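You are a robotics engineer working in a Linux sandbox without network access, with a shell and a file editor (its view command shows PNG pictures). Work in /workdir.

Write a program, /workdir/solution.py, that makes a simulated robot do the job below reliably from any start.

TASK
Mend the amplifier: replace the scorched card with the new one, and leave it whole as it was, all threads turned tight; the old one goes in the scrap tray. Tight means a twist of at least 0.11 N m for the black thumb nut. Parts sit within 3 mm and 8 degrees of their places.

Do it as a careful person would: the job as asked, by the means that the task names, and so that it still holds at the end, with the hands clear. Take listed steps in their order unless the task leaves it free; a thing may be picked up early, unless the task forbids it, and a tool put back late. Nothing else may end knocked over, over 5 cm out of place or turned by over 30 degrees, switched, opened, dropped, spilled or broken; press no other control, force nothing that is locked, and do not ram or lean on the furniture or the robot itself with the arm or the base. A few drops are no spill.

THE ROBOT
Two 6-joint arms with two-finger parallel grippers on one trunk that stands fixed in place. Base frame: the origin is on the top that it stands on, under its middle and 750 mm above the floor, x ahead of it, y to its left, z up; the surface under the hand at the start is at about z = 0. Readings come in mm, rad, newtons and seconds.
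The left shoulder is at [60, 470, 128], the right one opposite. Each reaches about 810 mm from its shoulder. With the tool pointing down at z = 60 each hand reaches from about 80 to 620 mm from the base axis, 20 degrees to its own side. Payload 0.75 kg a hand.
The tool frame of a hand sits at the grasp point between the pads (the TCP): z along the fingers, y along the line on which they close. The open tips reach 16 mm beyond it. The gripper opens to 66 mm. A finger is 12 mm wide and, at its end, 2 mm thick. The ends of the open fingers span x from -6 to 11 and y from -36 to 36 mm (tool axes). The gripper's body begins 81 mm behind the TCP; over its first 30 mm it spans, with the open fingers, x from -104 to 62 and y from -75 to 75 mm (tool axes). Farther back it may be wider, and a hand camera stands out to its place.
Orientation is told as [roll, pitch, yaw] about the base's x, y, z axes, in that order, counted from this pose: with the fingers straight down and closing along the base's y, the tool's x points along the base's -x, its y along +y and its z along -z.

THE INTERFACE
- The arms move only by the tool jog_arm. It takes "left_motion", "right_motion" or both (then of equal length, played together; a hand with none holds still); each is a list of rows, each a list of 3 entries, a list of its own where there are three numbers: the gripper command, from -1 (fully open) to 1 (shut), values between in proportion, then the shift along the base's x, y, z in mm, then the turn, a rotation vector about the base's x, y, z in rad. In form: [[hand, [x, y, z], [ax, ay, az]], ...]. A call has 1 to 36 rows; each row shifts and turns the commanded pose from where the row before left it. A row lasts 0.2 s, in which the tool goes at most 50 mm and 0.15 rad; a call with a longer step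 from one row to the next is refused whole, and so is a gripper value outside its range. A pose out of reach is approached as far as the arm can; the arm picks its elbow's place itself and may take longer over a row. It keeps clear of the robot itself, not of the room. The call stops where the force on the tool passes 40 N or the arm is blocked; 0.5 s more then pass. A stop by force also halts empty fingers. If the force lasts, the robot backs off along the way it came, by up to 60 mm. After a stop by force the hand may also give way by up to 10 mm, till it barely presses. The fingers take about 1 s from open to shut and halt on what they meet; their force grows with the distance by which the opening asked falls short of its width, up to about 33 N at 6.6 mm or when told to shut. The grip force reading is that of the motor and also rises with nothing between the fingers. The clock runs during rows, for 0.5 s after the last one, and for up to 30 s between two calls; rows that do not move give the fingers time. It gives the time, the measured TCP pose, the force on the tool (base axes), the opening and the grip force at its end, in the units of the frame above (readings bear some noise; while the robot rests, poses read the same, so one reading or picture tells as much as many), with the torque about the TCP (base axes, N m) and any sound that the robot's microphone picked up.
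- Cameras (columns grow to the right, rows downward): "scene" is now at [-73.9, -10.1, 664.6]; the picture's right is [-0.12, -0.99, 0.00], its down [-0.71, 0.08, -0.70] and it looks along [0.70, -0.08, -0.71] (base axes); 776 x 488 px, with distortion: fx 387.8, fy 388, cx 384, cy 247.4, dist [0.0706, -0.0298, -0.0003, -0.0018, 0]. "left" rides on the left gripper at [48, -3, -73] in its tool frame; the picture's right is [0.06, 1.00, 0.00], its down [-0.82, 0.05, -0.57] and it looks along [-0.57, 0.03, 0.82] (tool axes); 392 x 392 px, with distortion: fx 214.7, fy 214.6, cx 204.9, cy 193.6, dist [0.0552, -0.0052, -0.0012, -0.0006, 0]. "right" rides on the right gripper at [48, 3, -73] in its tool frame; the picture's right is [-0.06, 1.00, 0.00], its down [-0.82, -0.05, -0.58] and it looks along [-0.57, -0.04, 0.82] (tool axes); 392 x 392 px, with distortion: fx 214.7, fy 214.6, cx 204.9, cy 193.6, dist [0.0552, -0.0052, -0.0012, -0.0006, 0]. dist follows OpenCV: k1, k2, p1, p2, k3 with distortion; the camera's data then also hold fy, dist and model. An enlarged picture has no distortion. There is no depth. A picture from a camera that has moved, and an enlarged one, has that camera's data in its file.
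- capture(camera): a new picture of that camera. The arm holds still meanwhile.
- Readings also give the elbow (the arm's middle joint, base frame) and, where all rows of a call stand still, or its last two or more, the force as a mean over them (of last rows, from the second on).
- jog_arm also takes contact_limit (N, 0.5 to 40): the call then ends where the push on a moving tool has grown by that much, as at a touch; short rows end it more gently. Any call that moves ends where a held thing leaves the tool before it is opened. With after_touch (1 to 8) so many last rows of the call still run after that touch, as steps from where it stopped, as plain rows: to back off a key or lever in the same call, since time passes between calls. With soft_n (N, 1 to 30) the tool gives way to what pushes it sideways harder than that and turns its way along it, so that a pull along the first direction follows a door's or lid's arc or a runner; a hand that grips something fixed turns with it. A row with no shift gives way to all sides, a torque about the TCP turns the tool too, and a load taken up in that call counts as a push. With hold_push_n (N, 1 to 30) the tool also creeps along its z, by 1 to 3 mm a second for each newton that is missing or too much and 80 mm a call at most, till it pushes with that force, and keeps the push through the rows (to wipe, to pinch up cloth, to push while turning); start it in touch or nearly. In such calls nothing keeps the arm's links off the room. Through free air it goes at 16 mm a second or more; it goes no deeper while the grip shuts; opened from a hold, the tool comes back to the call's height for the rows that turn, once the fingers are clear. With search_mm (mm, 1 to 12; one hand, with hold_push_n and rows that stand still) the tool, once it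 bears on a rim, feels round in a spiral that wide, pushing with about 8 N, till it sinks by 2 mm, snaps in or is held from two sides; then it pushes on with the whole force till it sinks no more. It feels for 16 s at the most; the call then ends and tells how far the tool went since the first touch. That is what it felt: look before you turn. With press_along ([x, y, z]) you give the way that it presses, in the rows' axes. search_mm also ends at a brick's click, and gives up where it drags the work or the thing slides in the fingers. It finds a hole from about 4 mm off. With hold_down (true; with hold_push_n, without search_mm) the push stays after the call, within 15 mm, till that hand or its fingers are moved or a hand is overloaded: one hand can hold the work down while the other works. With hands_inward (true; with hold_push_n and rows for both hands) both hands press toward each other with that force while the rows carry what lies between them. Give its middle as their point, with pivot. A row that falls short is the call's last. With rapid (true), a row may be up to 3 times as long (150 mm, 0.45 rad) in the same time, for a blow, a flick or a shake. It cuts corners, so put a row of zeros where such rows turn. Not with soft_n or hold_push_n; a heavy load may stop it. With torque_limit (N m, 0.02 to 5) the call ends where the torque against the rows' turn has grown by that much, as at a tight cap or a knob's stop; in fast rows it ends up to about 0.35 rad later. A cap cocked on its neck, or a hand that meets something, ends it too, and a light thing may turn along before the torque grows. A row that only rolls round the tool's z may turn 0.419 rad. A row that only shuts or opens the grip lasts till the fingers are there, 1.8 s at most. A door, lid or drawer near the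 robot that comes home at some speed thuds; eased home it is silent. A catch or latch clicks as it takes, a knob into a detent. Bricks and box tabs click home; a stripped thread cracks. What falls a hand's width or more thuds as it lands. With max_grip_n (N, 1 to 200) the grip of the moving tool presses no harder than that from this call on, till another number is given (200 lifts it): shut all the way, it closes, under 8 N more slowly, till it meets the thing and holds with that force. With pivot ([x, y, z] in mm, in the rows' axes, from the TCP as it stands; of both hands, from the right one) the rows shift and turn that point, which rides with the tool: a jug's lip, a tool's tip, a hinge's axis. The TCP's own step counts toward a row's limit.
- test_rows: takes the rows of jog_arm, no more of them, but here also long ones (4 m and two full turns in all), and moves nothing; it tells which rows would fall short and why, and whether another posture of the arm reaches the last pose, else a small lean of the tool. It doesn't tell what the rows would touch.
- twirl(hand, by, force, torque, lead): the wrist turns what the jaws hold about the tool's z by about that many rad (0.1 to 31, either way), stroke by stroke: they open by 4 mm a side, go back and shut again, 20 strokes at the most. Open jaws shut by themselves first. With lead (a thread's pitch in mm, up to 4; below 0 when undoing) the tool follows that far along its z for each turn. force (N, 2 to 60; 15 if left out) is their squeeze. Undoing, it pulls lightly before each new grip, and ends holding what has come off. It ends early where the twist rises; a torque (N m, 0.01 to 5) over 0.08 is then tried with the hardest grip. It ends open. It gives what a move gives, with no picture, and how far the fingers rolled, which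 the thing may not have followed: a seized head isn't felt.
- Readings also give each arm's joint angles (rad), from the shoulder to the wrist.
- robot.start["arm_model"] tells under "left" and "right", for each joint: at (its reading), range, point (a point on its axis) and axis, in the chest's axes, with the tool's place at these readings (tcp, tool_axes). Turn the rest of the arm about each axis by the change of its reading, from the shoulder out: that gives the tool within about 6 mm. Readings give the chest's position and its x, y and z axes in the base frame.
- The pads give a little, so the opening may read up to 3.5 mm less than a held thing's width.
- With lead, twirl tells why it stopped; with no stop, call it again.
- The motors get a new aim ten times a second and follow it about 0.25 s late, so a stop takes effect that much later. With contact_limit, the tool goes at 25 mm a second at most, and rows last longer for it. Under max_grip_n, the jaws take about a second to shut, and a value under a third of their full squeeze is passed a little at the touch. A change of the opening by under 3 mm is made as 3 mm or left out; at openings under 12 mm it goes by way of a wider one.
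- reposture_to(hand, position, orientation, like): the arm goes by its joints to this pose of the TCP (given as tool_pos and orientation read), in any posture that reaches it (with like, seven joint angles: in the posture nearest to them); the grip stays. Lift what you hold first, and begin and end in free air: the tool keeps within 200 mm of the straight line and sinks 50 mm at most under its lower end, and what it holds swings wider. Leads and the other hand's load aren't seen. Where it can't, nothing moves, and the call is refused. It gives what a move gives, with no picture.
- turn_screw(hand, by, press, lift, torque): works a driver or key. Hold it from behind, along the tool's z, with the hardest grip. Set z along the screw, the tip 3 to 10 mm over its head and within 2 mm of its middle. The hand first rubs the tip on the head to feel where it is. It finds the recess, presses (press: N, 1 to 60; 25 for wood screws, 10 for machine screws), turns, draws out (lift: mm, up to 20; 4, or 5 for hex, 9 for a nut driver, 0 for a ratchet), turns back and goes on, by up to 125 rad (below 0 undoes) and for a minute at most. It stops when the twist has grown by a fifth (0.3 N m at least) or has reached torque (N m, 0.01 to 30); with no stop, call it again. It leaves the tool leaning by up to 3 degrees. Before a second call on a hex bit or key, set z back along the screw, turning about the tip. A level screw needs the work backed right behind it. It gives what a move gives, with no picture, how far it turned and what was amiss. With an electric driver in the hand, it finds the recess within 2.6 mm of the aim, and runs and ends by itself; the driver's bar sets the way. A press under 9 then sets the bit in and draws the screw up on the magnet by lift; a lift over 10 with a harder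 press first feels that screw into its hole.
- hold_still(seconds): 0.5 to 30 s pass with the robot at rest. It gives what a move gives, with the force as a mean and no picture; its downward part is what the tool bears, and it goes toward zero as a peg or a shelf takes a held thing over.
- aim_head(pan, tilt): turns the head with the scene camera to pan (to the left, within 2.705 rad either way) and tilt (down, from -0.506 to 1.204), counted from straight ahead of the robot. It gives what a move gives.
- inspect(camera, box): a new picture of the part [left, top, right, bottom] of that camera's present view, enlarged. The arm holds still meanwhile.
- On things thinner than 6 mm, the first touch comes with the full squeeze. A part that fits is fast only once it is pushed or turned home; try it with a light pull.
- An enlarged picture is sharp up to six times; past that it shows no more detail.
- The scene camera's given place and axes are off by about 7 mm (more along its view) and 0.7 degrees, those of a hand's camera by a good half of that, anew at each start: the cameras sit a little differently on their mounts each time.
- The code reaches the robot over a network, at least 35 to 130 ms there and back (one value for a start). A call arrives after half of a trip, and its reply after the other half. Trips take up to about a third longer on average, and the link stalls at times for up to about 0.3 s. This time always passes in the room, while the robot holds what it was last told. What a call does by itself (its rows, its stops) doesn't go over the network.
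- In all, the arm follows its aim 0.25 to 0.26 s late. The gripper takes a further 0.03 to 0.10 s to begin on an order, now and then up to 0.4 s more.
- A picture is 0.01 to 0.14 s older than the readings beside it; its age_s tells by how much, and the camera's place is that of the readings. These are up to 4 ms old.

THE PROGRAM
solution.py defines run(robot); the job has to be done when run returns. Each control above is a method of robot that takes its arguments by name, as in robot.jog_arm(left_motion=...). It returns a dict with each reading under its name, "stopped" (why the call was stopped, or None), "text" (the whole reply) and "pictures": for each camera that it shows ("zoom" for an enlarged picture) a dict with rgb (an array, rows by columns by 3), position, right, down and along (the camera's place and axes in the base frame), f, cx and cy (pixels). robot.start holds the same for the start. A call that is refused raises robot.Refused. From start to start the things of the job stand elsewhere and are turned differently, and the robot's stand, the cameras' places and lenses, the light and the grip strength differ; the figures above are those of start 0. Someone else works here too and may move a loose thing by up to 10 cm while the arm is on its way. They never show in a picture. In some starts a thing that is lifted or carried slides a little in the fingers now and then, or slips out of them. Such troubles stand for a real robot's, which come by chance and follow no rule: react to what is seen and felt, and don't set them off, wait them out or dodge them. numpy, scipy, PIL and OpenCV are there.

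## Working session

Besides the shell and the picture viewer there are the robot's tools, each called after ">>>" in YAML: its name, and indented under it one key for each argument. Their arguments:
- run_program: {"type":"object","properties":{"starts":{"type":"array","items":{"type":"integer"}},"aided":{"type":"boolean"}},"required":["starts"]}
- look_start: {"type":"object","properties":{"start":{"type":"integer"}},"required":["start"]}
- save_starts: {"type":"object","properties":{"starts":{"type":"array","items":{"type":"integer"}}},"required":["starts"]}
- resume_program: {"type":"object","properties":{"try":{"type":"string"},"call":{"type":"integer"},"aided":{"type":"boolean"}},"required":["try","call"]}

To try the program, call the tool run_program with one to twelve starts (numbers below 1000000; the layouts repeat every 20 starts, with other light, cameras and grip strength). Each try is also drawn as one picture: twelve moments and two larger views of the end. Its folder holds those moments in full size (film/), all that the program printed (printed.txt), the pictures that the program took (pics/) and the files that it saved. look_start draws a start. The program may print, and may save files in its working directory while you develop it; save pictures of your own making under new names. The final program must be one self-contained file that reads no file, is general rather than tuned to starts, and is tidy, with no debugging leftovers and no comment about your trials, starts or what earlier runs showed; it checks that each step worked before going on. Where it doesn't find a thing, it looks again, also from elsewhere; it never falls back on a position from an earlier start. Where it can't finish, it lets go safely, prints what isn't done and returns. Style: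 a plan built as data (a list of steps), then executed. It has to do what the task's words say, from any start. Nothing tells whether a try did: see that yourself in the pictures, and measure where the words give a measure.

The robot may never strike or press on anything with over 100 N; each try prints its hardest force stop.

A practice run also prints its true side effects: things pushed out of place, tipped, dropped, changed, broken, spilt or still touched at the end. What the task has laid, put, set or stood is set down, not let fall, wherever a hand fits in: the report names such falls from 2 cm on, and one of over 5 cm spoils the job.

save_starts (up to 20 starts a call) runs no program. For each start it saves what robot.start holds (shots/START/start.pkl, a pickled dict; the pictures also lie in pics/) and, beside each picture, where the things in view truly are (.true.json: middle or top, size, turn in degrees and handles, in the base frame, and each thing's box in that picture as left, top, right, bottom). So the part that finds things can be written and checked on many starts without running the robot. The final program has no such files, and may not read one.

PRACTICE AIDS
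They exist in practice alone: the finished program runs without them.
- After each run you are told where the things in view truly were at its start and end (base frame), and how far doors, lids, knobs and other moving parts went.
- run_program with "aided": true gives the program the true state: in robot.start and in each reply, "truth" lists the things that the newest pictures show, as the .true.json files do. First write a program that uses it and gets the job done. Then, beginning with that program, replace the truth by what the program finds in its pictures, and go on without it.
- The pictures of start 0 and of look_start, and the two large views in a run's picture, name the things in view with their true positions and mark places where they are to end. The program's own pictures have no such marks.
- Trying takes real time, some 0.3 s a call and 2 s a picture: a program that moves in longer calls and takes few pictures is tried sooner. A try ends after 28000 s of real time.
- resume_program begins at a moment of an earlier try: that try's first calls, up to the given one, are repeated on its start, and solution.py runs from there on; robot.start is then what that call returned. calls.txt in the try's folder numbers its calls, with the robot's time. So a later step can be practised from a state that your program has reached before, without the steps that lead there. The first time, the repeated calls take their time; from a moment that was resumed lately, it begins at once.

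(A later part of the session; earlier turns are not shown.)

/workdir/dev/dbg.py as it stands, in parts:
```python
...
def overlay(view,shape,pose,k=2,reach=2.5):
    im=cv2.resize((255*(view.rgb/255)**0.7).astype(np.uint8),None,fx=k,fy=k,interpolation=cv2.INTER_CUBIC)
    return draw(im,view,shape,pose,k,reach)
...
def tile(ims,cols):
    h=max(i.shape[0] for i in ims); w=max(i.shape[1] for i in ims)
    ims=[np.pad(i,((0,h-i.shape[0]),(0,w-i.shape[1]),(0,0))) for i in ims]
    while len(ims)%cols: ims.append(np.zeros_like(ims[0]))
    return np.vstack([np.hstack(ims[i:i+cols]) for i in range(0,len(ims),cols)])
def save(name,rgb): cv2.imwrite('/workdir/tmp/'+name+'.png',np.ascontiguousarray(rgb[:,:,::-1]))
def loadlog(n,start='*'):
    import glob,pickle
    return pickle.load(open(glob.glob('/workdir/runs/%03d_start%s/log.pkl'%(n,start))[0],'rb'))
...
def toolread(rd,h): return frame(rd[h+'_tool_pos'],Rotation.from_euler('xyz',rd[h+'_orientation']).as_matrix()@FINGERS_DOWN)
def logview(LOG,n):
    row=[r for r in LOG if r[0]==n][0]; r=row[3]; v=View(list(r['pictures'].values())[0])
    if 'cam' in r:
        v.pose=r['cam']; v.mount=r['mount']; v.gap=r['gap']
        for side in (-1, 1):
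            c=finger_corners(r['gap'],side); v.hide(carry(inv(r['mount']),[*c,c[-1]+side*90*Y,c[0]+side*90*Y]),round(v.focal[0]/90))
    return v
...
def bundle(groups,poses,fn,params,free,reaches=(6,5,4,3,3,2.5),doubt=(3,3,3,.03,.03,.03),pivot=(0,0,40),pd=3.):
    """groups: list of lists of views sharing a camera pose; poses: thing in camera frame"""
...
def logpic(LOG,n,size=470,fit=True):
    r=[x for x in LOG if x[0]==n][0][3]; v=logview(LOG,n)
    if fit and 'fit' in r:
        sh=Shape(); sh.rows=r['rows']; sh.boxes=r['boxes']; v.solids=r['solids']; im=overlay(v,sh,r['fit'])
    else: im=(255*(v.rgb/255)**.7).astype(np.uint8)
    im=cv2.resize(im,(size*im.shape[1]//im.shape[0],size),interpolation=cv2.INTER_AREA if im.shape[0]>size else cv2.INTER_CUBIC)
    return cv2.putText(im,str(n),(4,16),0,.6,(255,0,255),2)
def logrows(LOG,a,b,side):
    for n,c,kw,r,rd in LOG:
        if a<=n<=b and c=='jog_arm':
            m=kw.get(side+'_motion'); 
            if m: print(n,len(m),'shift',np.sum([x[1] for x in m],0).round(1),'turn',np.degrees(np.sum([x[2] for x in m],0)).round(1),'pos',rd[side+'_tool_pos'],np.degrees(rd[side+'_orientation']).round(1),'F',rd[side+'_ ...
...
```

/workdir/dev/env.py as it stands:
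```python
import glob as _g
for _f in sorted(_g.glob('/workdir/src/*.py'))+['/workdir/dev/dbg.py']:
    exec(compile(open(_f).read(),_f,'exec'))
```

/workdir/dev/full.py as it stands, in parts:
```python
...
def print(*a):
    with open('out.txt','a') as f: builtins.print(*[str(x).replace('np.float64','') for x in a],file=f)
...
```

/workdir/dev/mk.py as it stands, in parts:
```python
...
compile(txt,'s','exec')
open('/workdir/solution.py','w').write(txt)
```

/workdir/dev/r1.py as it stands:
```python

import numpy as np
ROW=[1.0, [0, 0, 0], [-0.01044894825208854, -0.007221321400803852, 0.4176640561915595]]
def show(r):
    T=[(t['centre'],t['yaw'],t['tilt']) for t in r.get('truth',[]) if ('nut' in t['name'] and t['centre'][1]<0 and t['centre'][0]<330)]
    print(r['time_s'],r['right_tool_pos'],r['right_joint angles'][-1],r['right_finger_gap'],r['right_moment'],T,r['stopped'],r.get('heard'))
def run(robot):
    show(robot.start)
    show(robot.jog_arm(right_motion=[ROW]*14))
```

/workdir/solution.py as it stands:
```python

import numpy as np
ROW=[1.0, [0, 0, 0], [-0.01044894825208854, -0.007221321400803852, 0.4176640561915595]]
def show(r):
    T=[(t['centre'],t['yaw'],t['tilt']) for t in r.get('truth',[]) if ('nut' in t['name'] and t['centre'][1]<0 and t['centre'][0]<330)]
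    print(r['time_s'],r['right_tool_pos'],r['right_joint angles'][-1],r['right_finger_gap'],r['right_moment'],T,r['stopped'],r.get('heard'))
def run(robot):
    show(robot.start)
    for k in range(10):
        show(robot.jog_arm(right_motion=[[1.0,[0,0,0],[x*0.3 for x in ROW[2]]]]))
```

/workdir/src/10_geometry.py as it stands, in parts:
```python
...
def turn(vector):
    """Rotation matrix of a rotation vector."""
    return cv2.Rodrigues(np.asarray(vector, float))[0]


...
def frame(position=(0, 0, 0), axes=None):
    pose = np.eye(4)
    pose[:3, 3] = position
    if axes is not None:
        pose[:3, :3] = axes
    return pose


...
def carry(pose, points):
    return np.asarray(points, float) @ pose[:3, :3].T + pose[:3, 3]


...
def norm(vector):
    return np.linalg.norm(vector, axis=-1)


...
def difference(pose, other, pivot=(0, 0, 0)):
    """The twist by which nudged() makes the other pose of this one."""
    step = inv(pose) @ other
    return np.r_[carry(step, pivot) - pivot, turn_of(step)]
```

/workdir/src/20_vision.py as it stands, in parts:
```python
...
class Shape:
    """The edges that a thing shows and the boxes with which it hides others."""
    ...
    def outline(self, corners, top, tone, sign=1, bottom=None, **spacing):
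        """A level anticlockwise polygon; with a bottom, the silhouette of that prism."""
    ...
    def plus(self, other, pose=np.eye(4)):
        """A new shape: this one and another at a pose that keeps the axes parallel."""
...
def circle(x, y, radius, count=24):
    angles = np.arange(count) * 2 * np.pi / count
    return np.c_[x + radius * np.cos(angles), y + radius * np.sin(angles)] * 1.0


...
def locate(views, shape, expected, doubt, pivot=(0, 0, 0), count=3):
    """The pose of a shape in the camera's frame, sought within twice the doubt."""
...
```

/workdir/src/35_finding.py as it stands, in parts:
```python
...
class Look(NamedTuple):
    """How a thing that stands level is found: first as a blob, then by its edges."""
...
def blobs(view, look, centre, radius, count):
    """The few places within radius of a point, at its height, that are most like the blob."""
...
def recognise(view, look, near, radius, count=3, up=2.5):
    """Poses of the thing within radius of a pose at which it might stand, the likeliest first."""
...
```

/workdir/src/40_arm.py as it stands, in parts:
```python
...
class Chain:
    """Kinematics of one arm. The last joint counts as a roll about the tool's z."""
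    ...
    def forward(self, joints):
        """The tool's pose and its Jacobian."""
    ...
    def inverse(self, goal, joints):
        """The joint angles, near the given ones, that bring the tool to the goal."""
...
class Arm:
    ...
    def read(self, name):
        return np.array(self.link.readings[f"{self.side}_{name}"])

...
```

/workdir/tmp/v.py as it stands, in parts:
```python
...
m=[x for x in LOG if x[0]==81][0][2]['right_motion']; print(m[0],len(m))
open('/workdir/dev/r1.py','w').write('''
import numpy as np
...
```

>>> resume_program:
  try: "019_start15"
  call: 80
  aided: true

```text
start 15: the program ran to its end; ended at 195 s after 1 calls; force stops 0; side effects: ps nut2 is still touched; picture: runs/020_start15/film.png
truly, at the start (base frame, mm): amplifier lid middle [340.0, 20.0, 76.0], turned -90.0 degrees; new card middle [436.0, 83.0, 14.0], turned 107.0 degrees; black thumb nut middle [289.0, 101.0, 73.0], turned -90.0 degrees; black thumb nut middle [391.0, 101.0, 73.0], turned -90.0 degrees; black thumb nut middle [289.0, -61.0, 73.0], turned -90.0 degrees; black thumb nut middle [391.0, -61.0, 73.0], turned -90.0 degrees; scrap top [390.0, -250.0, 9.0], turned -90.0 degrees; bench amplifier middle [335.0, 20.0, 40.0], turned -90.0 degrees; repair tray middle [330.0, 20.0, 7.0], turned -90.0 degrees; scrap tray middle [390.0, -250.0, 16.0], turned -90.0 degrees; amplifier leaflet middle [602.0, -135.0, 133.0], turned -92.0 degrees; team t-shirt middle [602.0, 262.0, 44.0], its own corners (two of the hem, then the upper outer ends) [[509.0, 255.0, 3.0], [612.0, 281.0, 2.0], [521.0, 138.0, 12.0], [534.0, 322.0, 1.0]], the middle of its top edge [711.0, 231.0, 4.0], 12% lying open
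truly, at the end (base frame, mm): amplifier lid middle [339.0, 20.0, 76.0], turned -89.0 degrees; new card middle [436.0, 83.0, 14.0], turned 107.0 degrees; black thumb nut middle [224.0, 49.0, 12.0], turned -23.0 degrees; black thumb nut middle [225.0, 111.0, 12.0], turned -28.0 degrees; black thumb nut middle [289.0, -61.0, 73.0], turned 152.0 degrees; black thumb nut middle [391.0, -60.0, 73.0], turned -89.0 degrees; scrap top [390.0, -250.0, 9.0], turned -90.0 degrees; bench amplifier middle [334.0, 20.0, 40.0], turned -89.0 degrees; repair tray middle [330.0, 20.0, 7.0], turned -90.0 degrees; scrap tray middle [390.0, -250.0, 16.0], turned -90.0 degrees; amplifier leaflet middle [602.0, -135.0, 133.0], turned -92.0 degrees; team t-shirt middle [602.0, 262.0, 44.0], its own corners (two of the hem, then the upper outer ends) [[509.0, 255.0, 3.0], [612.0, 281.0, 2.0], [521.0, 138.0, 12.0], [534.0, 322.0, 1.0]], the middle of its top edge [711.0, 231.0, 4.0], 12% lying open
193.5 [288.9, -62.7, 87.7] 2.908 20.5 [0.04, -0.23, -0.04] [([289.0, -61.0, 73.0], -90.0, 0)] None None
195.0 [291.6, -63.3, 88.0] 2.11 20.8 [0.17, -0.12, 0.22] [([289.0, -61.0, 73.0], 152.0, 0)] stopped in row 3 (right hand): the held thing left the tool; the commanded pose is now the measured one None
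```

```bash
cd /workdir && python3 - <<'EOF'
t=open('/workdir/dev/r1.py').read()
t=t[:t.index('def run')]+'''def run(robot):
    show(robot.start)
    for k in range(10):
        show(robot.jog_arm(right_motion=[[1.0,[0,0,0],[x*0.3 for x in ROW[2]]]]))
'''
open('/workdir/solution.py','w').write(t)
EOF
```

```text
(no output)
```

>>> resume_program:
  try: "019_start15"
  call: 80
  aided: true

```text
start 15: the program ran to its end; ended at 202 s after 10 calls; force stops 0; side effects: ps nut2 is still touched; picture: runs/021_start15/film.png
truly, at the start (base frame, mm): amplifier lid middle [340.0, 20.0, 76.0], turned -90.0 degrees; new card middle [436.0, 83.0, 14.0], turned 107.0 degrees; black thumb nut middle [289.0, 101.0, 73.0], turned -90.0 degrees; black thumb nut middle [391.0, 101.0, 73.0], turned -90.0 degrees; black thumb nut middle [289.0, -61.0, 73.0], turned -90.0 degrees; black thumb nut middle [391.0, -61.0, 73.0], turned -90.0 degrees; scrap top [390.0, -250.0, 9.0], turned -90.0 degrees; bench amplifier middle [335.0, 20.0, 40.0], turned -90.0 degrees; repair tray middle [330.0, 20.0, 7.0], turned -90.0 degrees; scrap tray middle [390.0, -250.0, 16.0], turned -90.0 degrees; amplifier leaflet middle [602.0, -135.0, 133.0], turned -92.0 degrees; team t-shirt middle [602.0, 262.0, 44.0], its own corners (two of the hem, then the upper outer ends) [[509.0, 255.0, 3.0], [612.0, 281.0, 2.0], [521.0, 138.0, 12.0], [534.0, 322.0, 1.0]], the middle of its top edge [711.0, 231.0, 4.0], 12% lying open
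truly, at the end (base frame, mm): amplifier lid middle [340.0, 20.0, 76.0], turned -90.0 degrees; new card middle [436.0, 83.0, 14.0], turned 107.0 degrees; black thumb nut middle [224.0, 49.0, 12.0], turned -23.0 degrees; black thumb nut middle [225.0, 111.0, 12.0], turned -28.0 degrees; black thumb nut middle [289.0, -61.0, 73.0], turned -19.0 degrees; scrap top [390.0, -250.0, 9.0], turned -90.0 degrees; bench amplifier middle [334.0, 20.0, 40.0], turned -90.0 degrees; repair tray middle [330.0, 20.0, 7.0], turned -90.0 degrees; scrap tray middle [390.0, -250.0, 16.0], turned -90.0 degrees; amplifier leaflet middle [602.0, -135.0, 133.0], turned -92.0 degrees; team t-shirt middle [602.0, 262.0, 44.0], its own corners (two of the hem, then the upper outer ends) [[509.0, 255.0, 3.0], [612.0, 281.0, 2.0], [521.0, 138.0, 12.0], [534.0, 322.0, 1.0]], the middle of its top edge [711.0, 231.0, 4.0], 12% lying open
193.5 [288.9, -62.7, 87.7] 2.908 20.5 [0.04, -0.23, -0.04] [([289.0, -61.0, 73.0], -90.0, 0)] None None
194.4 [289.2, -62.8, 87.7] 2.793 20.5 [-0.12, 0.04, -0.16] [([289.0, -61.0, 73.0], -83.0, 0)] None None
195.3 [289.8, -62.9, 87.8] 2.665 20.3 [-0.08, 0.2, -0.16] [([289.0, -61.0, 73.0], -76.0, 0)] None None
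196.2 [290.1, -62.9, 87.9] 2.534 20.3 [-0.14, -0.21, -0.12] [([289.0, -61.0, 73.0], -69.0, 0)] None None
197.1 [290.2, -63.1, 87.8] 2.414 20.3 [-0.15, -0.1, -0.11] [([289.0, -61.0, 73.0], -62.0, 0)] None None
197.9 [290.6, -63.0, 87.8] 2.29 20.3 [-0.11, 0.18, -0.14] [([289.0, -61.0, 73.0], -55.0, 0)] None None
198.8 [291.0, -62.8, 87.9] 2.164 20.3 [-0.08, 0.07, -0.15] [([289.0, -61.0, 73.0], -48.0, 0)] None None
199.7 [291.3, -62.7, 88.0] 2.037 20.3 [-0.06, 0.05, -0.19] [([289.0, -61.0, 73.0], -40.0, 0)] None None
200.5 [291.6, -62.6, 88.1] 1.916 20.3 [-0.07, 0.09, -0.15] [([289.0, -61.0, 73.0], -34.0, 0)] None None
201.4 [291.8, -62.4, 88.1] 1.785 20.3 [-0.15, 0.09, -0.14] [([289.0, -61.0, 73.0], -26.0, 0)] None None
202.2 [292.0, -62.2, 88.2] 1.662 20.3 [-0.21, 0.1, -0.13] [([289.0, -61.0, 73.0], -19.0, 0)] None None
```

```bash
cd /workdir && python3 - <<'EOF'
t=open('/workdir/dev/r1.py').read()
t=t[:t.index('def run')]+'''def run(robot):
    show(robot.start)
    show(robot.jog_arm(right_motion=[[1.0,[0,0,0],[x*0.985 for x in ROW[2]]]]*5))
'''
open('/workdir/solution.py','w').write(t)
EOF
```

```text
(no output)
```

>>> resume_program:
  try: "019_start15"
  call: 80
  aided: true

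```text
start 15: the program ran to its end; ended at 195 s after 1 calls; force stops 0; side effects: ps nut2 is still touched; picture: runs/022_start15/film.png
truly, at the start (base frame, mm): amplifier lid middle [340.0, 20.0, 76.0], turned -90.0 degrees; new card middle [436.0, 83.0, 14.0], turned 107.0 degrees; black thumb nut middle [289.0, 101.0, 73.0], turned -90.0 degrees; black thumb nut middle [391.0, 101.0, 73.0], turned -90.0 degrees; black thumb nut middle [289.0, -61.0, 73.0], turned -90.0 degrees; black thumb nut middle [391.0, -61.0, 73.0], turned -90.0 degrees; scrap top [390.0, -250.0, 9.0], turned -90.0 degrees; bench amplifier middle [335.0, 20.0, 40.0], turned -90.0 degrees; repair tray middle [330.0, 20.0, 7.0], turned -90.0 degrees; scrap tray middle [390.0, -250.0, 16.0], turned -90.0 degrees; amplifier leaflet middle [602.0, -135.0, 133.0], turned -92.0 degrees; team t-shirt middle [602.0, 262.0, 44.0], its own corners (two of the hem, then the upper outer ends) [[509.0, 255.0, 3.0], [612.0, 281.0, 2.0], [521.0, 138.0, 12.0], [534.0, 322.0, 1.0]], the middle of its top edge [711.0, 231.0, 4.0], 12% lying open
truly, at the end (base frame, mm): amplifier lid middle [339.0, 20.0, 76.0], turned -90.0 degrees; new card middle [436.0, 83.0, 14.0], turned 107.0 degrees; black thumb nut middle [224.0, 49.0, 12.0], turned -23.0 degrees; black thumb nut middle [225.0, 111.0, 12.0], turned -28.0 degrees; black thumb nut middle [289.0, -62.0, 73.0], turned 27.0 degrees; black thumb nut middle [391.0, -61.0, 73.0], turned -90.0 degrees; scrap top [390.0, -250.0, 9.0], turned -90.0 degrees; bench amplifier middle [334.0, 20.0, 40.0], turned -90.0 degrees; repair tray middle [330.0, 20.0, 7.0], turned -90.0 degrees; scrap tray middle [390.0, -250.0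, 16.0], turned -90.0 degrees; amplifier leaflet middle [602.0, -135.0, 133.0], turned -92.0 degrees; team t-shirt middle [602.0, 262.0, 44.0], its own corners (two of the hem, then the upper outer ends) [[509.0, 255.0, 3.0], [612.0, 281.0, 2.0], [521.0, 138.0, 12.0], [534.0, 322.0, 1.0]], the middle of its top edge [711.0, 231.0, 4.0], 12% lying open
193.5 [288.9, -62.7, 87.7] 2.908 20.5 [0.04, -0.23, -0.04] [([289.0, -61.0, 73.0], -90.0, 0)] None None
195.2 [292.2, -60.7, 88.2] 0.866 20.3 [-0.15, -0.05, -0.15] [([289.0, -62.0, 73.0], 26.0, 0)] None None
```

```bash
cd /workdir
cat > tmp/v.py <<'EOF'
exec(open('/workdir/dev/env.py').read())
st,LOG=loadlog(19,1); side='right'
ch=Chain(st['arm_model'][side],np.array(st['chest position'])); cmd=None; D=[]
for n,c,kw,r,rd in LOG:
    if c=='reposture_to' and kw['hand']==side: cmd=frame(kw['position'],Rotation.from_euler('xyz',kw['orientation']).as_matrix()@FINGERS_DOWN)
    m=kw.get(side+'_motion')
    if m and cmd is not None:
        for x in m: cmd=frame(cmd[:3,3]+x[1],turn(x[2])@cmd[:3,:3])
        q=ch.inverse(toolread(rd,side),np.array(rd[side+'_joint angles'])[JOINTS]*ch.signs); e=ch.inverse(cmd,q)-q
        J=ch.forward(q)[1]; tau=-(J[:3].T@rd[side+'_force']/1e3+J[3:].T@rd[side+'_moment'])
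        if 160<=n<=170 or 220<=n<=229:
            print(n,(e*1e3).round(0),tau.round(2),rd[side+'_force'],rd[side+'_moment']); D.append((e,tau))
E=np.array([d[0] for d in D]); T=np.array([d[1] for d in D])
for j in range(6): print(j,np.polyfit(E[:,j],T[:,j],1))
# nut
def nut(r=11.,bottom=3.,hole=2.6,top=14.):
    return Shape().outline(circle(0,0,r,36),top,'light',-1,bottom=bottom).outline(circle(0,0,hole,12),top,'light',-1)
G=[];P=[]
for s in (1,0,9,16,5,15):
    st,LOG=loadlog(19,s)
    for n,c,kw,r,rd in LOG:
        if str(r.get('who','')).startswith('put_aside') and 'nut' in r['who']: G.append([logview(LOG,n)]); P.append(r['expected'])
p,P2=bundle(G,P,nut,dict(r=11.,bottom=2.,hole=2.6),['r','bottom','hole'],doubt=(2,2,.5,.004,.004,.001),pivot=(0,0,10),reaches=(8,6,5,4,3,3,2.5))
print([difference(a,b)[:3].round(1) for a,b in zip(P,P2)])
st,LOG=loadlog(19,1)
ims=[cv2.resize(overlay(G[i][0],nut(**p),P2[i]),(450,450),interpolation=cv2.INTER_AREA) for i in (0,5)]
r=[x for x in LOG if x[0]==326][0][3]; v=logview(LOG,326); v.pose=r['eye']
amp=pickle.loads(pickle.load(open('/workdir/runs/019_start1/states.pkl','rb'))[17])['amp']
sh=CASE.plus(BAR,frame((0,-28,51))).plus(CARD_TOP,frame((0,-28,12)))
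im=overlay(v,sh,inv(v.pose)@amp); h=im.shape[0]; im=im[h//4:3*h//4,h//4:3*h//4]; ims.append(cv2.resize(im,(450,450)))
f=locate([v],sh,inv(v.pose)@amp,(8,8,3,.01,.01,.05),(0,0,50)); print(f.matched,f.share,difference(inv(v.pose)@amp,f.pose))
look=Look(sh, "blue", (0, 58, 44), 18, 12, np.pi / 2, 120); print(blobs(v,look,carry(amp,look.blob),220,6),carry(amp,look.blob))
save('a',tile(ims,3))
EOF
python3 tmp/v.py
```

```text
160 [  0. -24.  -8.   4.  -2.  -2.] [0.39 0.12 0.8  0.11 0.54 0.04] [2.4, 2.7, 0.0] [-0.14, 0.06, 0.06]
161 [  1. -45. -19.   8.  -7.   5.] [ 0.34 -4.   -1.15  0.3   0.61  0.22] [3.6, 4.3, -7.5] [-0.04, 0.13, 0.27]
162 [ -0. -49. -19.  12. -12.   3.] [-0.03 -5.27 -2.62  0.33 -0.13  0.19] [1.4, 1.8, -9.2] [-0.09, 0.1, 0.23]
163 [  0. -53. -20.  13. -17.   2.] [ 0.73 -5.78 -2.37  0.71  0.3   0.15] [3.7, 3.5, -10.3] [-0.28, -0.04, 0.15]
164 [  1. -56. -24.  13. -18.   2.] [ 0.62 -5.69 -2.68  0.53 -0.1   0.11] [2.9, 2.4, -9.7] [-0.31, 0.19, 0.17]
165 [  1. -59. -28.  13. -18.   2.] [ 0.15 -6.39 -2.75  0.55  0.04  0.13] [3.1, 4.4, -10.9] [-0.52, 0.13, 0.18]
166 [  1. -63. -27.  15. -17.   2.] [ 0.61 -6.48 -2.47  0.54  0.29  0.17] [4.7, 5.3, -11.2] [-0.44, 0.3, 0.27]
167 [  1. -67. -31.  15. -18.   1.] [ 0.45 -8.24 -4.71  0.85 -0.63  0.15] [1.2, 0.1, -14.1] [-0.22, -0.11, 0.13]
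168 [  2. -70. -35.  15. -17.   1.] [ 0.18 -7.78 -2.58  0.63  0.72  0.2 ] [5.5, 8.3, -13.8] [-0.55, 0.14, 0.26]
169 [  2. -73. -34.  16. -22.   1.] [  0.47 -10.64  -7.82   1.12  -2.22   0.25] [-2.5, -6.9, -17.4] [-0.11, -0.14, 0.22]
170 [  2. -35. -19.   8.  -4.   2.] [-0.24 -3.13 -1.98  0.33 -0.48  0.19] [-0.2, -0.1, -5.1] [-0.17, -0.07, 0.17]
220 [ -1. -10.   3.   6. -10.  -8.] [-0.78  1.2  -1.47 -0.11 -1.78 -0.09] [-6.1, -7.8, 3.4] [-0.09, -0.07, -0.11]
221 [-1.  2.  7. -3.  5. -6.] [ 0.01  5.21  2.93 -0.36  0.27 -0.12] [-0.3, -0.2, 9.2] [-0.1, 0.05, -0.11]
222 [-1.  7. 11. -6.  7. -8.] [-0.62  5.14  1.7  -0.48 -0.46 -0.13] [-4.5, -5.1, 9.0] [0.34, -0.23, -0.22]
223 [ -2.  14.  10.  -8.  17. -10.] [-0.62  8.3   5.49 -0.84  1.19 -0.09] [0.4, 3.2, 13.9] [0.04, 0.06, -0.08]
224 [ -1.  15.  21. -12.  13.  -8.] [-0.34  7.49  3.41 -0.65  0.08 -0.07] [-3.4, -4.4, 12.6] [0.57, -0.19, -0.14]
225 [ -1.  24.  17. -16.  25.  -8.] [-0.25  8.8   5.6  -1.    1.4  -0.28] [-0.3, 1.5, 14.1] [0.57, -0.08, -0.33]
226 [ -1.  28.  24. -18.  26.  -8.] [-0.18 11.75  8.09 -1.15  2.18 -0.27] [1.8, 4.9, 19.0] [0.37, -0.01, -0.29]
227 [ -3.  34.  26. -16.  32. -10.] [-0.57 11.6   7.74 -1.27  2.07 -0.23] [0.4, 3.7, 18.5] [0.65, -0.09, -0.28]
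228 [ -2.  40.  26. -22.  39. -11.] [-0.41 12.63  8.36 -1.28  2.2  -0.25] [0.6, 3.6, 20.2] [0.68, -0.11, -0.31]
229 [ -2.  41.  36. -23.  37.  -7.] [-0.19 11.72  7.34 -1.06  1.87 -0.19] [-0.4, 1.0, 18.5] [0.9, -0.29, -0.3]
0 [239.68   0.04]
1 [193.27   4.66]
2 [189.78   1.63]
3 [54.18 -0.14]
4 [44.7   0.29]
5 [32.44  0.11]
share 0.76 r=11.14(0.02)  bottom=4.99(0.13)  hole=2.94(0.02)
[array([0. , 0.4, 0. ]), array([ 1. ,  0.8, -0.2]), array([ 0.1, -0.4, -0. ]), array([ 0.5, -0.2, -0.3]), array([0. , 0.7, 0.1]), array([1. , 1. , 0.4]), array([0.8, 1. , 0.1]), array([ 0.4,  0.5, -0.3]), array([0.5, 0.6, 0.2]), array([1.2, 1. , 0.1]), array([0.9, 0.3, 0.3]), array([-0.7,  0. ,  0.1]), array([ 0.5,  0.6, -0.2])]
532.507992670412 0.7542606128476091 [ 1.15  3.2   0.4  -0.   -0.01  0.  ]
[[478.53 237.53  44.  ]
 [554.13 161.93  44.  ]
 [321.93  73.73  44.  ]
 [460.53 314.93  44.  ]
 [469.53 183.53  44.  ]
 [321.93  28.73  44.  ]] [342.13 133.53  44.  ]
```

View /workdir/tmp/a.png

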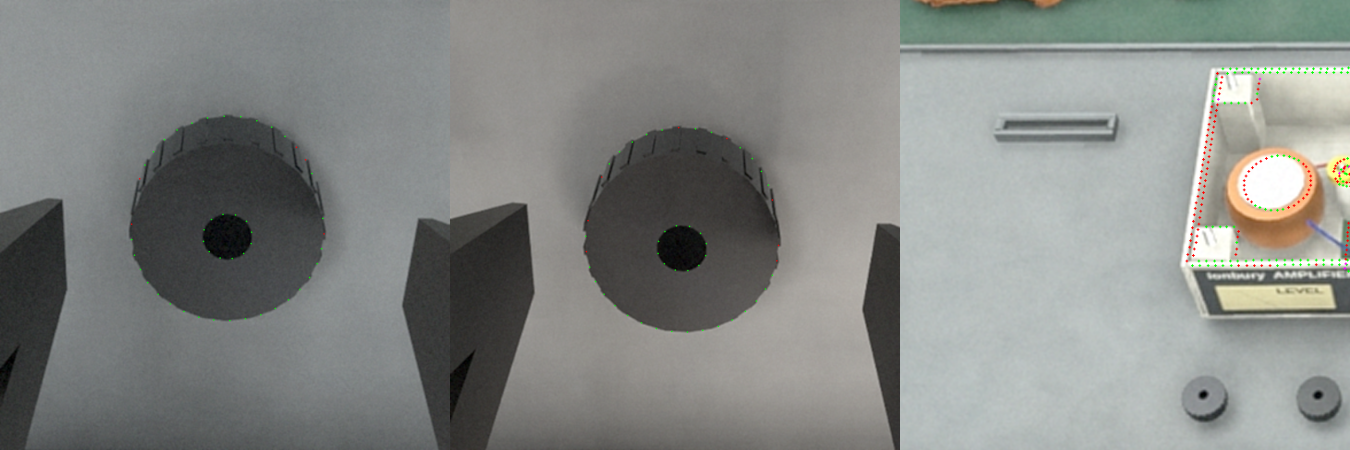

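```bash
cd /workdir && cat > tmp/v.py <<'EOF'
exec(open('/workdir/dev/env.py').read())
import glob
ALL=[]
for f in sorted(glob.glob('/workdir/runs/01[3679]*/log.pkl')):
    st,LOG=pickle.load(open(f,'rb'))
    if 'arm_model' not in st or LOG[0][0]!=1: continue
    for side in('left','right'):
        ch=Chain(st['arm_model'][side],np.array(st['chest position'])); cmd=None; D=[]
        for n,c,kw,r,rd in LOG:
            if c=='reposture_to' and kw['hand']==side: cmd=frame(kw['position'],Rotation.from_euler('xyz',kw['orientation']).as_matrix()@FINGERS_DOWN)
            m=kw.get(side+'_motion')
            if m and r['stopped']: cmd=None
            if m and cmd is not None:
                for x in m: cmd=frame(cmd[:3,3]+x[1],turn(x[2])@cmd[:3,:3])
                q=ch.inverse(toolread(rd,side),np.array(rd[side+'_joint angles'])[JOINTS]*ch.signs); e=ch.inverse(cmd,q)-q
                P,J=ch.forward(q); tau=-(J[:3].T@rd[side+'_force']/1e3+J[3:].T@rd[side+'_moment'])
                if abs(e).max()<.1: D.append((e,tau,norm(P[:2,3]-ch.points[0,:2])))
        if len(D)>25:
            E=np.array([d[0] for d in D]); T=np.array([d[1] for d in D]); R=np.array([d[2] for d in D]); ALL+=D
            print(f.split('/')[-2],side,len(D),[int(np.linalg.lstsq(np.c_[E[:,j],R*0+1,R],T[:,j],rcond=None)[0][0]) for j in range(6)],'range J2',(E[:,1].min()*1e3).round(),(E[:,1].max()*1e3).round())
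E=np.array([d[0] for d in ALL]); T=np.array([d[1] for d in ALL]); R=np.array([d[2] for d in ALL])
for j in range(6):
    A=np.c_[E[:,j],R*0+1,(R-400)/100]; c=np.linalg.lstsq(A,T[:,j],rcond=None)[0]; print(j,c,np.std(T[:,j]-A@c))
st,LOG=loadlog(19,1)
amp=pickle.loads(pickle.load(open('/workdir/runs/019_start1/states.pkl','rb'))[17])['amp']
sh=CASE.plus(BAR,frame((0,-28,51))).plus(CARD_TOP,frame((0,-28,12)))
r=[x for x in LOG if x[0]==326][0][3]; v=logview(LOG,326); v.pose=r['eye']
for look in (Look(sh,"yellow",(0,58,40),28,15,np.pi/2,120),Look(sh,"light",(0,0,55),80,50,np.pi/2,120)):
    print(blobs(v,look,carry(amp,look.blob),220,6),carry(amp,look.blob),[p[:3,3] for p in recognise(v,look,amp,220,up=8)])
EOF
python3 tmp/v.py
```

```text
013_start0 left 52 [29, 125, 150, 16, 10, 8] range J2 -34.0 8.0
013_start0 right 60 [24, 88, 63, 16, 37, 9] range J2 -42.0 4.0
013_start1 left 41 [58, 142, 161, 19, 11, 9] range J2 -27.0 10.0
013_start1 right 50 [31, 139, 144, 21, -2, 9] range J2 -51.0 41.0
013_start15 left 41 [46, 153, 118, 24, 60, 9] range J2 -35.0 9.0
013_start15 right 62 [40, 91, 78, 18, 21, 9] range J2 -37.0 12.0
013_start3 left 42 [38, 142, 174, 0, 48, 7] range J2 -34.0 2.0
013_start3 right 60 [72, 90, 151, 24, 9, 10] range J2 -40.0 6.0
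013_start5 left 41 [44, 145, 143, 32, 18, 7] range J2 -35.0 2.0
013_start5 right 64 [35, 96, 30, 19, 45, 9] range J2 -42.0 20.0
013_start9 left 47 [46, 141, 74, 4, 30, 7] range J2 -36.0 1.0
013_start9 right 66 [11, 93, 139, 10, 7, 10] range J2 -41.0 10.0
019_start0 left 49 [35, 138, 144, 44, 64, 8] range J2 -32.0 5.0
019_start1 left 148 [33, 44, 195, 15, 18, 8] range J2 -39.0 7.0
019_start1 right 163 [26, 166, 191, 41, 26, 10] range J2 -73.0 41.0
019_start15 left 57 [21, 170, 175, 17, 32, 9] range J2 -35.0 2.0
019_start15 right 36 [53, 62, 203, 4, 53, 8] range J2 -35.0 1.0
019_start16 left 70 [25, 126, 195, 11, -38, 7] range J2 -36.0 3.0
019_start5 left 55 [21, 122, 139, -8, 17, 8] range J2 -38.0 3.0
019_start5 right 49 [37, 102, 151, 31, -41, 9] range J2 -37.0 5.0
019_start9 left 52 [22, 102, 137, 15, 16, 6] range J2 -39.0 3.0
0 [32.34  0.   -0.01] 0.2674054176083663
1 [130.61   1.91   0.65] 1.3526731847619027
2 [144.44   1.28   0.02] 1.5944735433550543
3 [28.07 -0.03  0.01] 0.19225745099604927
4 [23.71  0.08 -0.03] 1.1687031266849999
5 [ 8.94  0.01 -0.  ] 0.06151990941558683
[[519.73 196.33  40.  ]
 [357.33  47.93  40.  ]
 [169.73 115.13  40.  ]
 [178.13 232.73  40.  ]
 [172.53  28.33  40.  ]] [342.13 133.53  40.  ] []
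[[ 354.63  143.53   55.  ]
 [ 242.63 -104.47   55.  ]] [342.63  75.53  55.  ] []
```

```bash
cd /workdir && cat > tmp/v.py <<'EOF'
exec(open('/workdir/dev/env.py').read())
st,LOG=loadlog(19,1)
ims=[logpic(LOG,n,560,False) for n in (248,247,279,284)]
save('a',tile(ims,2))
logrows(LOG,249,276,'right')
EOF
python3 tmp/v.py
```

```text
249 2 shift [ 1.5 -0.   5.2] turn [ 0.4 -0.6 -0.3] pos [343.4, 37.1, 82.0] [ -0.8  16.5 -90.2] F [1.6, 1.0, 0.2] 11.9
250 2 shift [ 0.7  2.2 -4.5] turn [0.1 0.3 0. ] pos [344.0, 38.1, 80.6] [ -0.8  16.7 -90.3] F [-2.8, -5.3, 0.7] 11.9
251 5 shift [ -1.   -1.8 -12.2] turn [-0.5  0.2 -0.1] pos [343.7, 38.0, 76.6] [ -0.9  16.9 -90.5] F [0.4, -1.2, 9.4] 11.9
252 3 shift [ 2.6  3.3 32.8] turn [ 2.3 -1.2 -0.1] pos [343.6, 39.1, 81.1] [ -1.1  17.  -90.4] F [-0.4, 0.6, -5.3] 11.9
253 2 shift [  0.3  -1.6 -12.6] turn [-1.3  0.6 -0.2] pos [346.0, 38.8, 81.9] [ -0.4  17.  -90.4] F [4.9, 6.8, 0.8] 11.9
254 2 shift [-2.1 -1.8 -3.3] turn [-0.2  0.3  0.5] pos [344.1, 37.2, 79.5] [ -0.9  16.6 -90.4] F [2.8, 4.8, 1.1] 11.9
255 2 shift [2.  2.4 3.1] turn [ 0.6 -0.4 -0.3] pos [344.1, 37.6, 79.7] [ -0.9  16.7 -90.4] F [-5.1, -6.6, -2.8] 11.9
256 2 shift [0.1 0.6 0.3] turn [ 0.2 -0.  -0. ] pos [346.1, 40.2, 80.6] [ -0.3  17.6 -90.4] F [5.9, 11.9, 0.7] 11.9
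257 2 shift [-1.3 -1.7 -0.5] turn [-0.5  0.3  0.1] pos [344.2, 38.2, 80.1] [ -0.9  16.9 -90.5] F [1.2, -0.1, -1.2] 11.9
258 5 shift [ -0.4  -1.1 -19.6] turn [-1.2  0.5  0.3] pos [344.4, 38.4, 76.9] [ -0.8  17.  -90.3] F [-6.3, -9.0, 6.5] 11.9
259 3 shift [ 1.8  3.6 32.9] turn [ 2.4 -1.2 -0.2] pos [344.6, 39.4, 84.2] [ -0.9  17.  -90.1] F [-1.6, -2.8, -5.5] 11.9
260 2 shift [-6.4 -1.7 -8. ] turn [-1.1  0.5 -0.1] pos [342.3, 38.7, 80.6] [ -0.8  16.8 -90.6] F [9.5, 12.9, -1.9] 11.9
261 5 shift [  1.6  -2.2 -25.1] turn [-1.4  0.8  0.3] pos [342.8, 38.5, 76.7] [ -0.9  17.  -90.4] F [1.3, 1.1, 7.9] 11.9
262 3 shift [ 3.2  4.  32.7] turn [ 2.5 -1.2 -0.2] pos [343.0, 38.9, 81.9] [ -1.   17.1 -90.4] F [1.0, 1.6, -5.2] 11.9
263 2 shift [  0.4   0.4 -17.5] turn [-1.7  0.8 -0.2] pos [344.8, 39.0, 81.1] [ -0.8  16.7 -90.6] F [-8.4, -14.1, -1.3] 11.9
264 2 shift [-1.3 -1.2 -3.5] turn [-0.1  0.6  0.5] pos [342.9, 40.8, 81.0] [ -1.3  17.2 -90.4] F [-3.5, -5.2, 1.3] 11.9
265 2 shift [ 0.5 -0.5  8.2] turn [ 0.4 -0.5 -0.4] pos [342.5, 38.9, 81.3] [ -1.4  16.5 -90.4] F [-7.3, -11.0, -2.4] 11.9
266 2 shift [-0.7 -0.7 -3.2] turn [-0.2  0.2  0.1] pos [343.3, 40.1, 81.0] [ -1.1  16.9 -90.3] F [4.8, 8.0, 2.5] 11.9
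267 5 shift [ -0.1  -0.7 -17.5] turn [-0.9  0.1 -0.1] pos [343.7, 39.5, 77.4] [ -1.1  16.9 -90.4] F [2.9, 4.2, 12.8] 11.9
268 3 shift [ 2.6  3.8 34.2] turn [ 2.5 -1.1  0.1] pos [344.5, 40.6, 82.2] [ -0.9  17.1 -90.2] F [0.2, 0.3, -5.5] 11.9
269 2 shift [-2.1 -5.8 -8.8] turn [-1.1  0.3 -0.2] pos [344.0, 36.7, 79.9] [ -0.7  16.5 -90.3] F [10.3, 16.1, -0.8] 11.9
270 2 shift [ 0.4  1.8 -5.1] turn [-0.2  0.3  0.2] pos [344.1, 37.1, 80.1] [ -0.7  16.6 -90.3] F [2.3, 3.9, -0.2] 11.9
271 2 shift [-0.3 -0.2 -0. ] turn [-0.1  0.1  0. ] pos [344.1, 37.1, 80.1] [ -0.7  16.6 -90.3] F [1.6, 4.3, 0.0] 11.9
272 2 shift [-0.3 -0.1 -0. ] turn [-0.   0.1  0. ] pos [342.7, 38.0, 80.4] [ -1.2  16.8 -90.5] F [1.2, 1.0, -0.7] 11.9
273 2 shift [ 0.7 -0.4 -0.1] turn [-0.2 -0.2  0.1] pos [343.3, 36.1, 80.1] [ -0.9  16.3 -90.3] F [-2.1, -3.5, -2.1] 11.9
274 2 shift [-0.1  0.7  0.5] turn [ 0.3  0.  -0.1] pos [343.2, 36.3, 80.3] [ -1.   16.4 -90.3] F [-3.9, -8.1, -1.8] 11.9
275 5 shift [ -1.2  -2.3 -21. ] turn [-1.   0.5  0.1] pos [343.7, 37.1, 71.5] [ -0.9  16.6 -90.6] F [0.9, 2.1, 3.4] 11.9
276 4 shift [ 0.  0. -6.] turn [-0. -0. -0.] pos [344.0, 37.6, 70.1] [ -0.6  17.2 -90.5] F [4.7, 6.3, 11.5] 11.9
```

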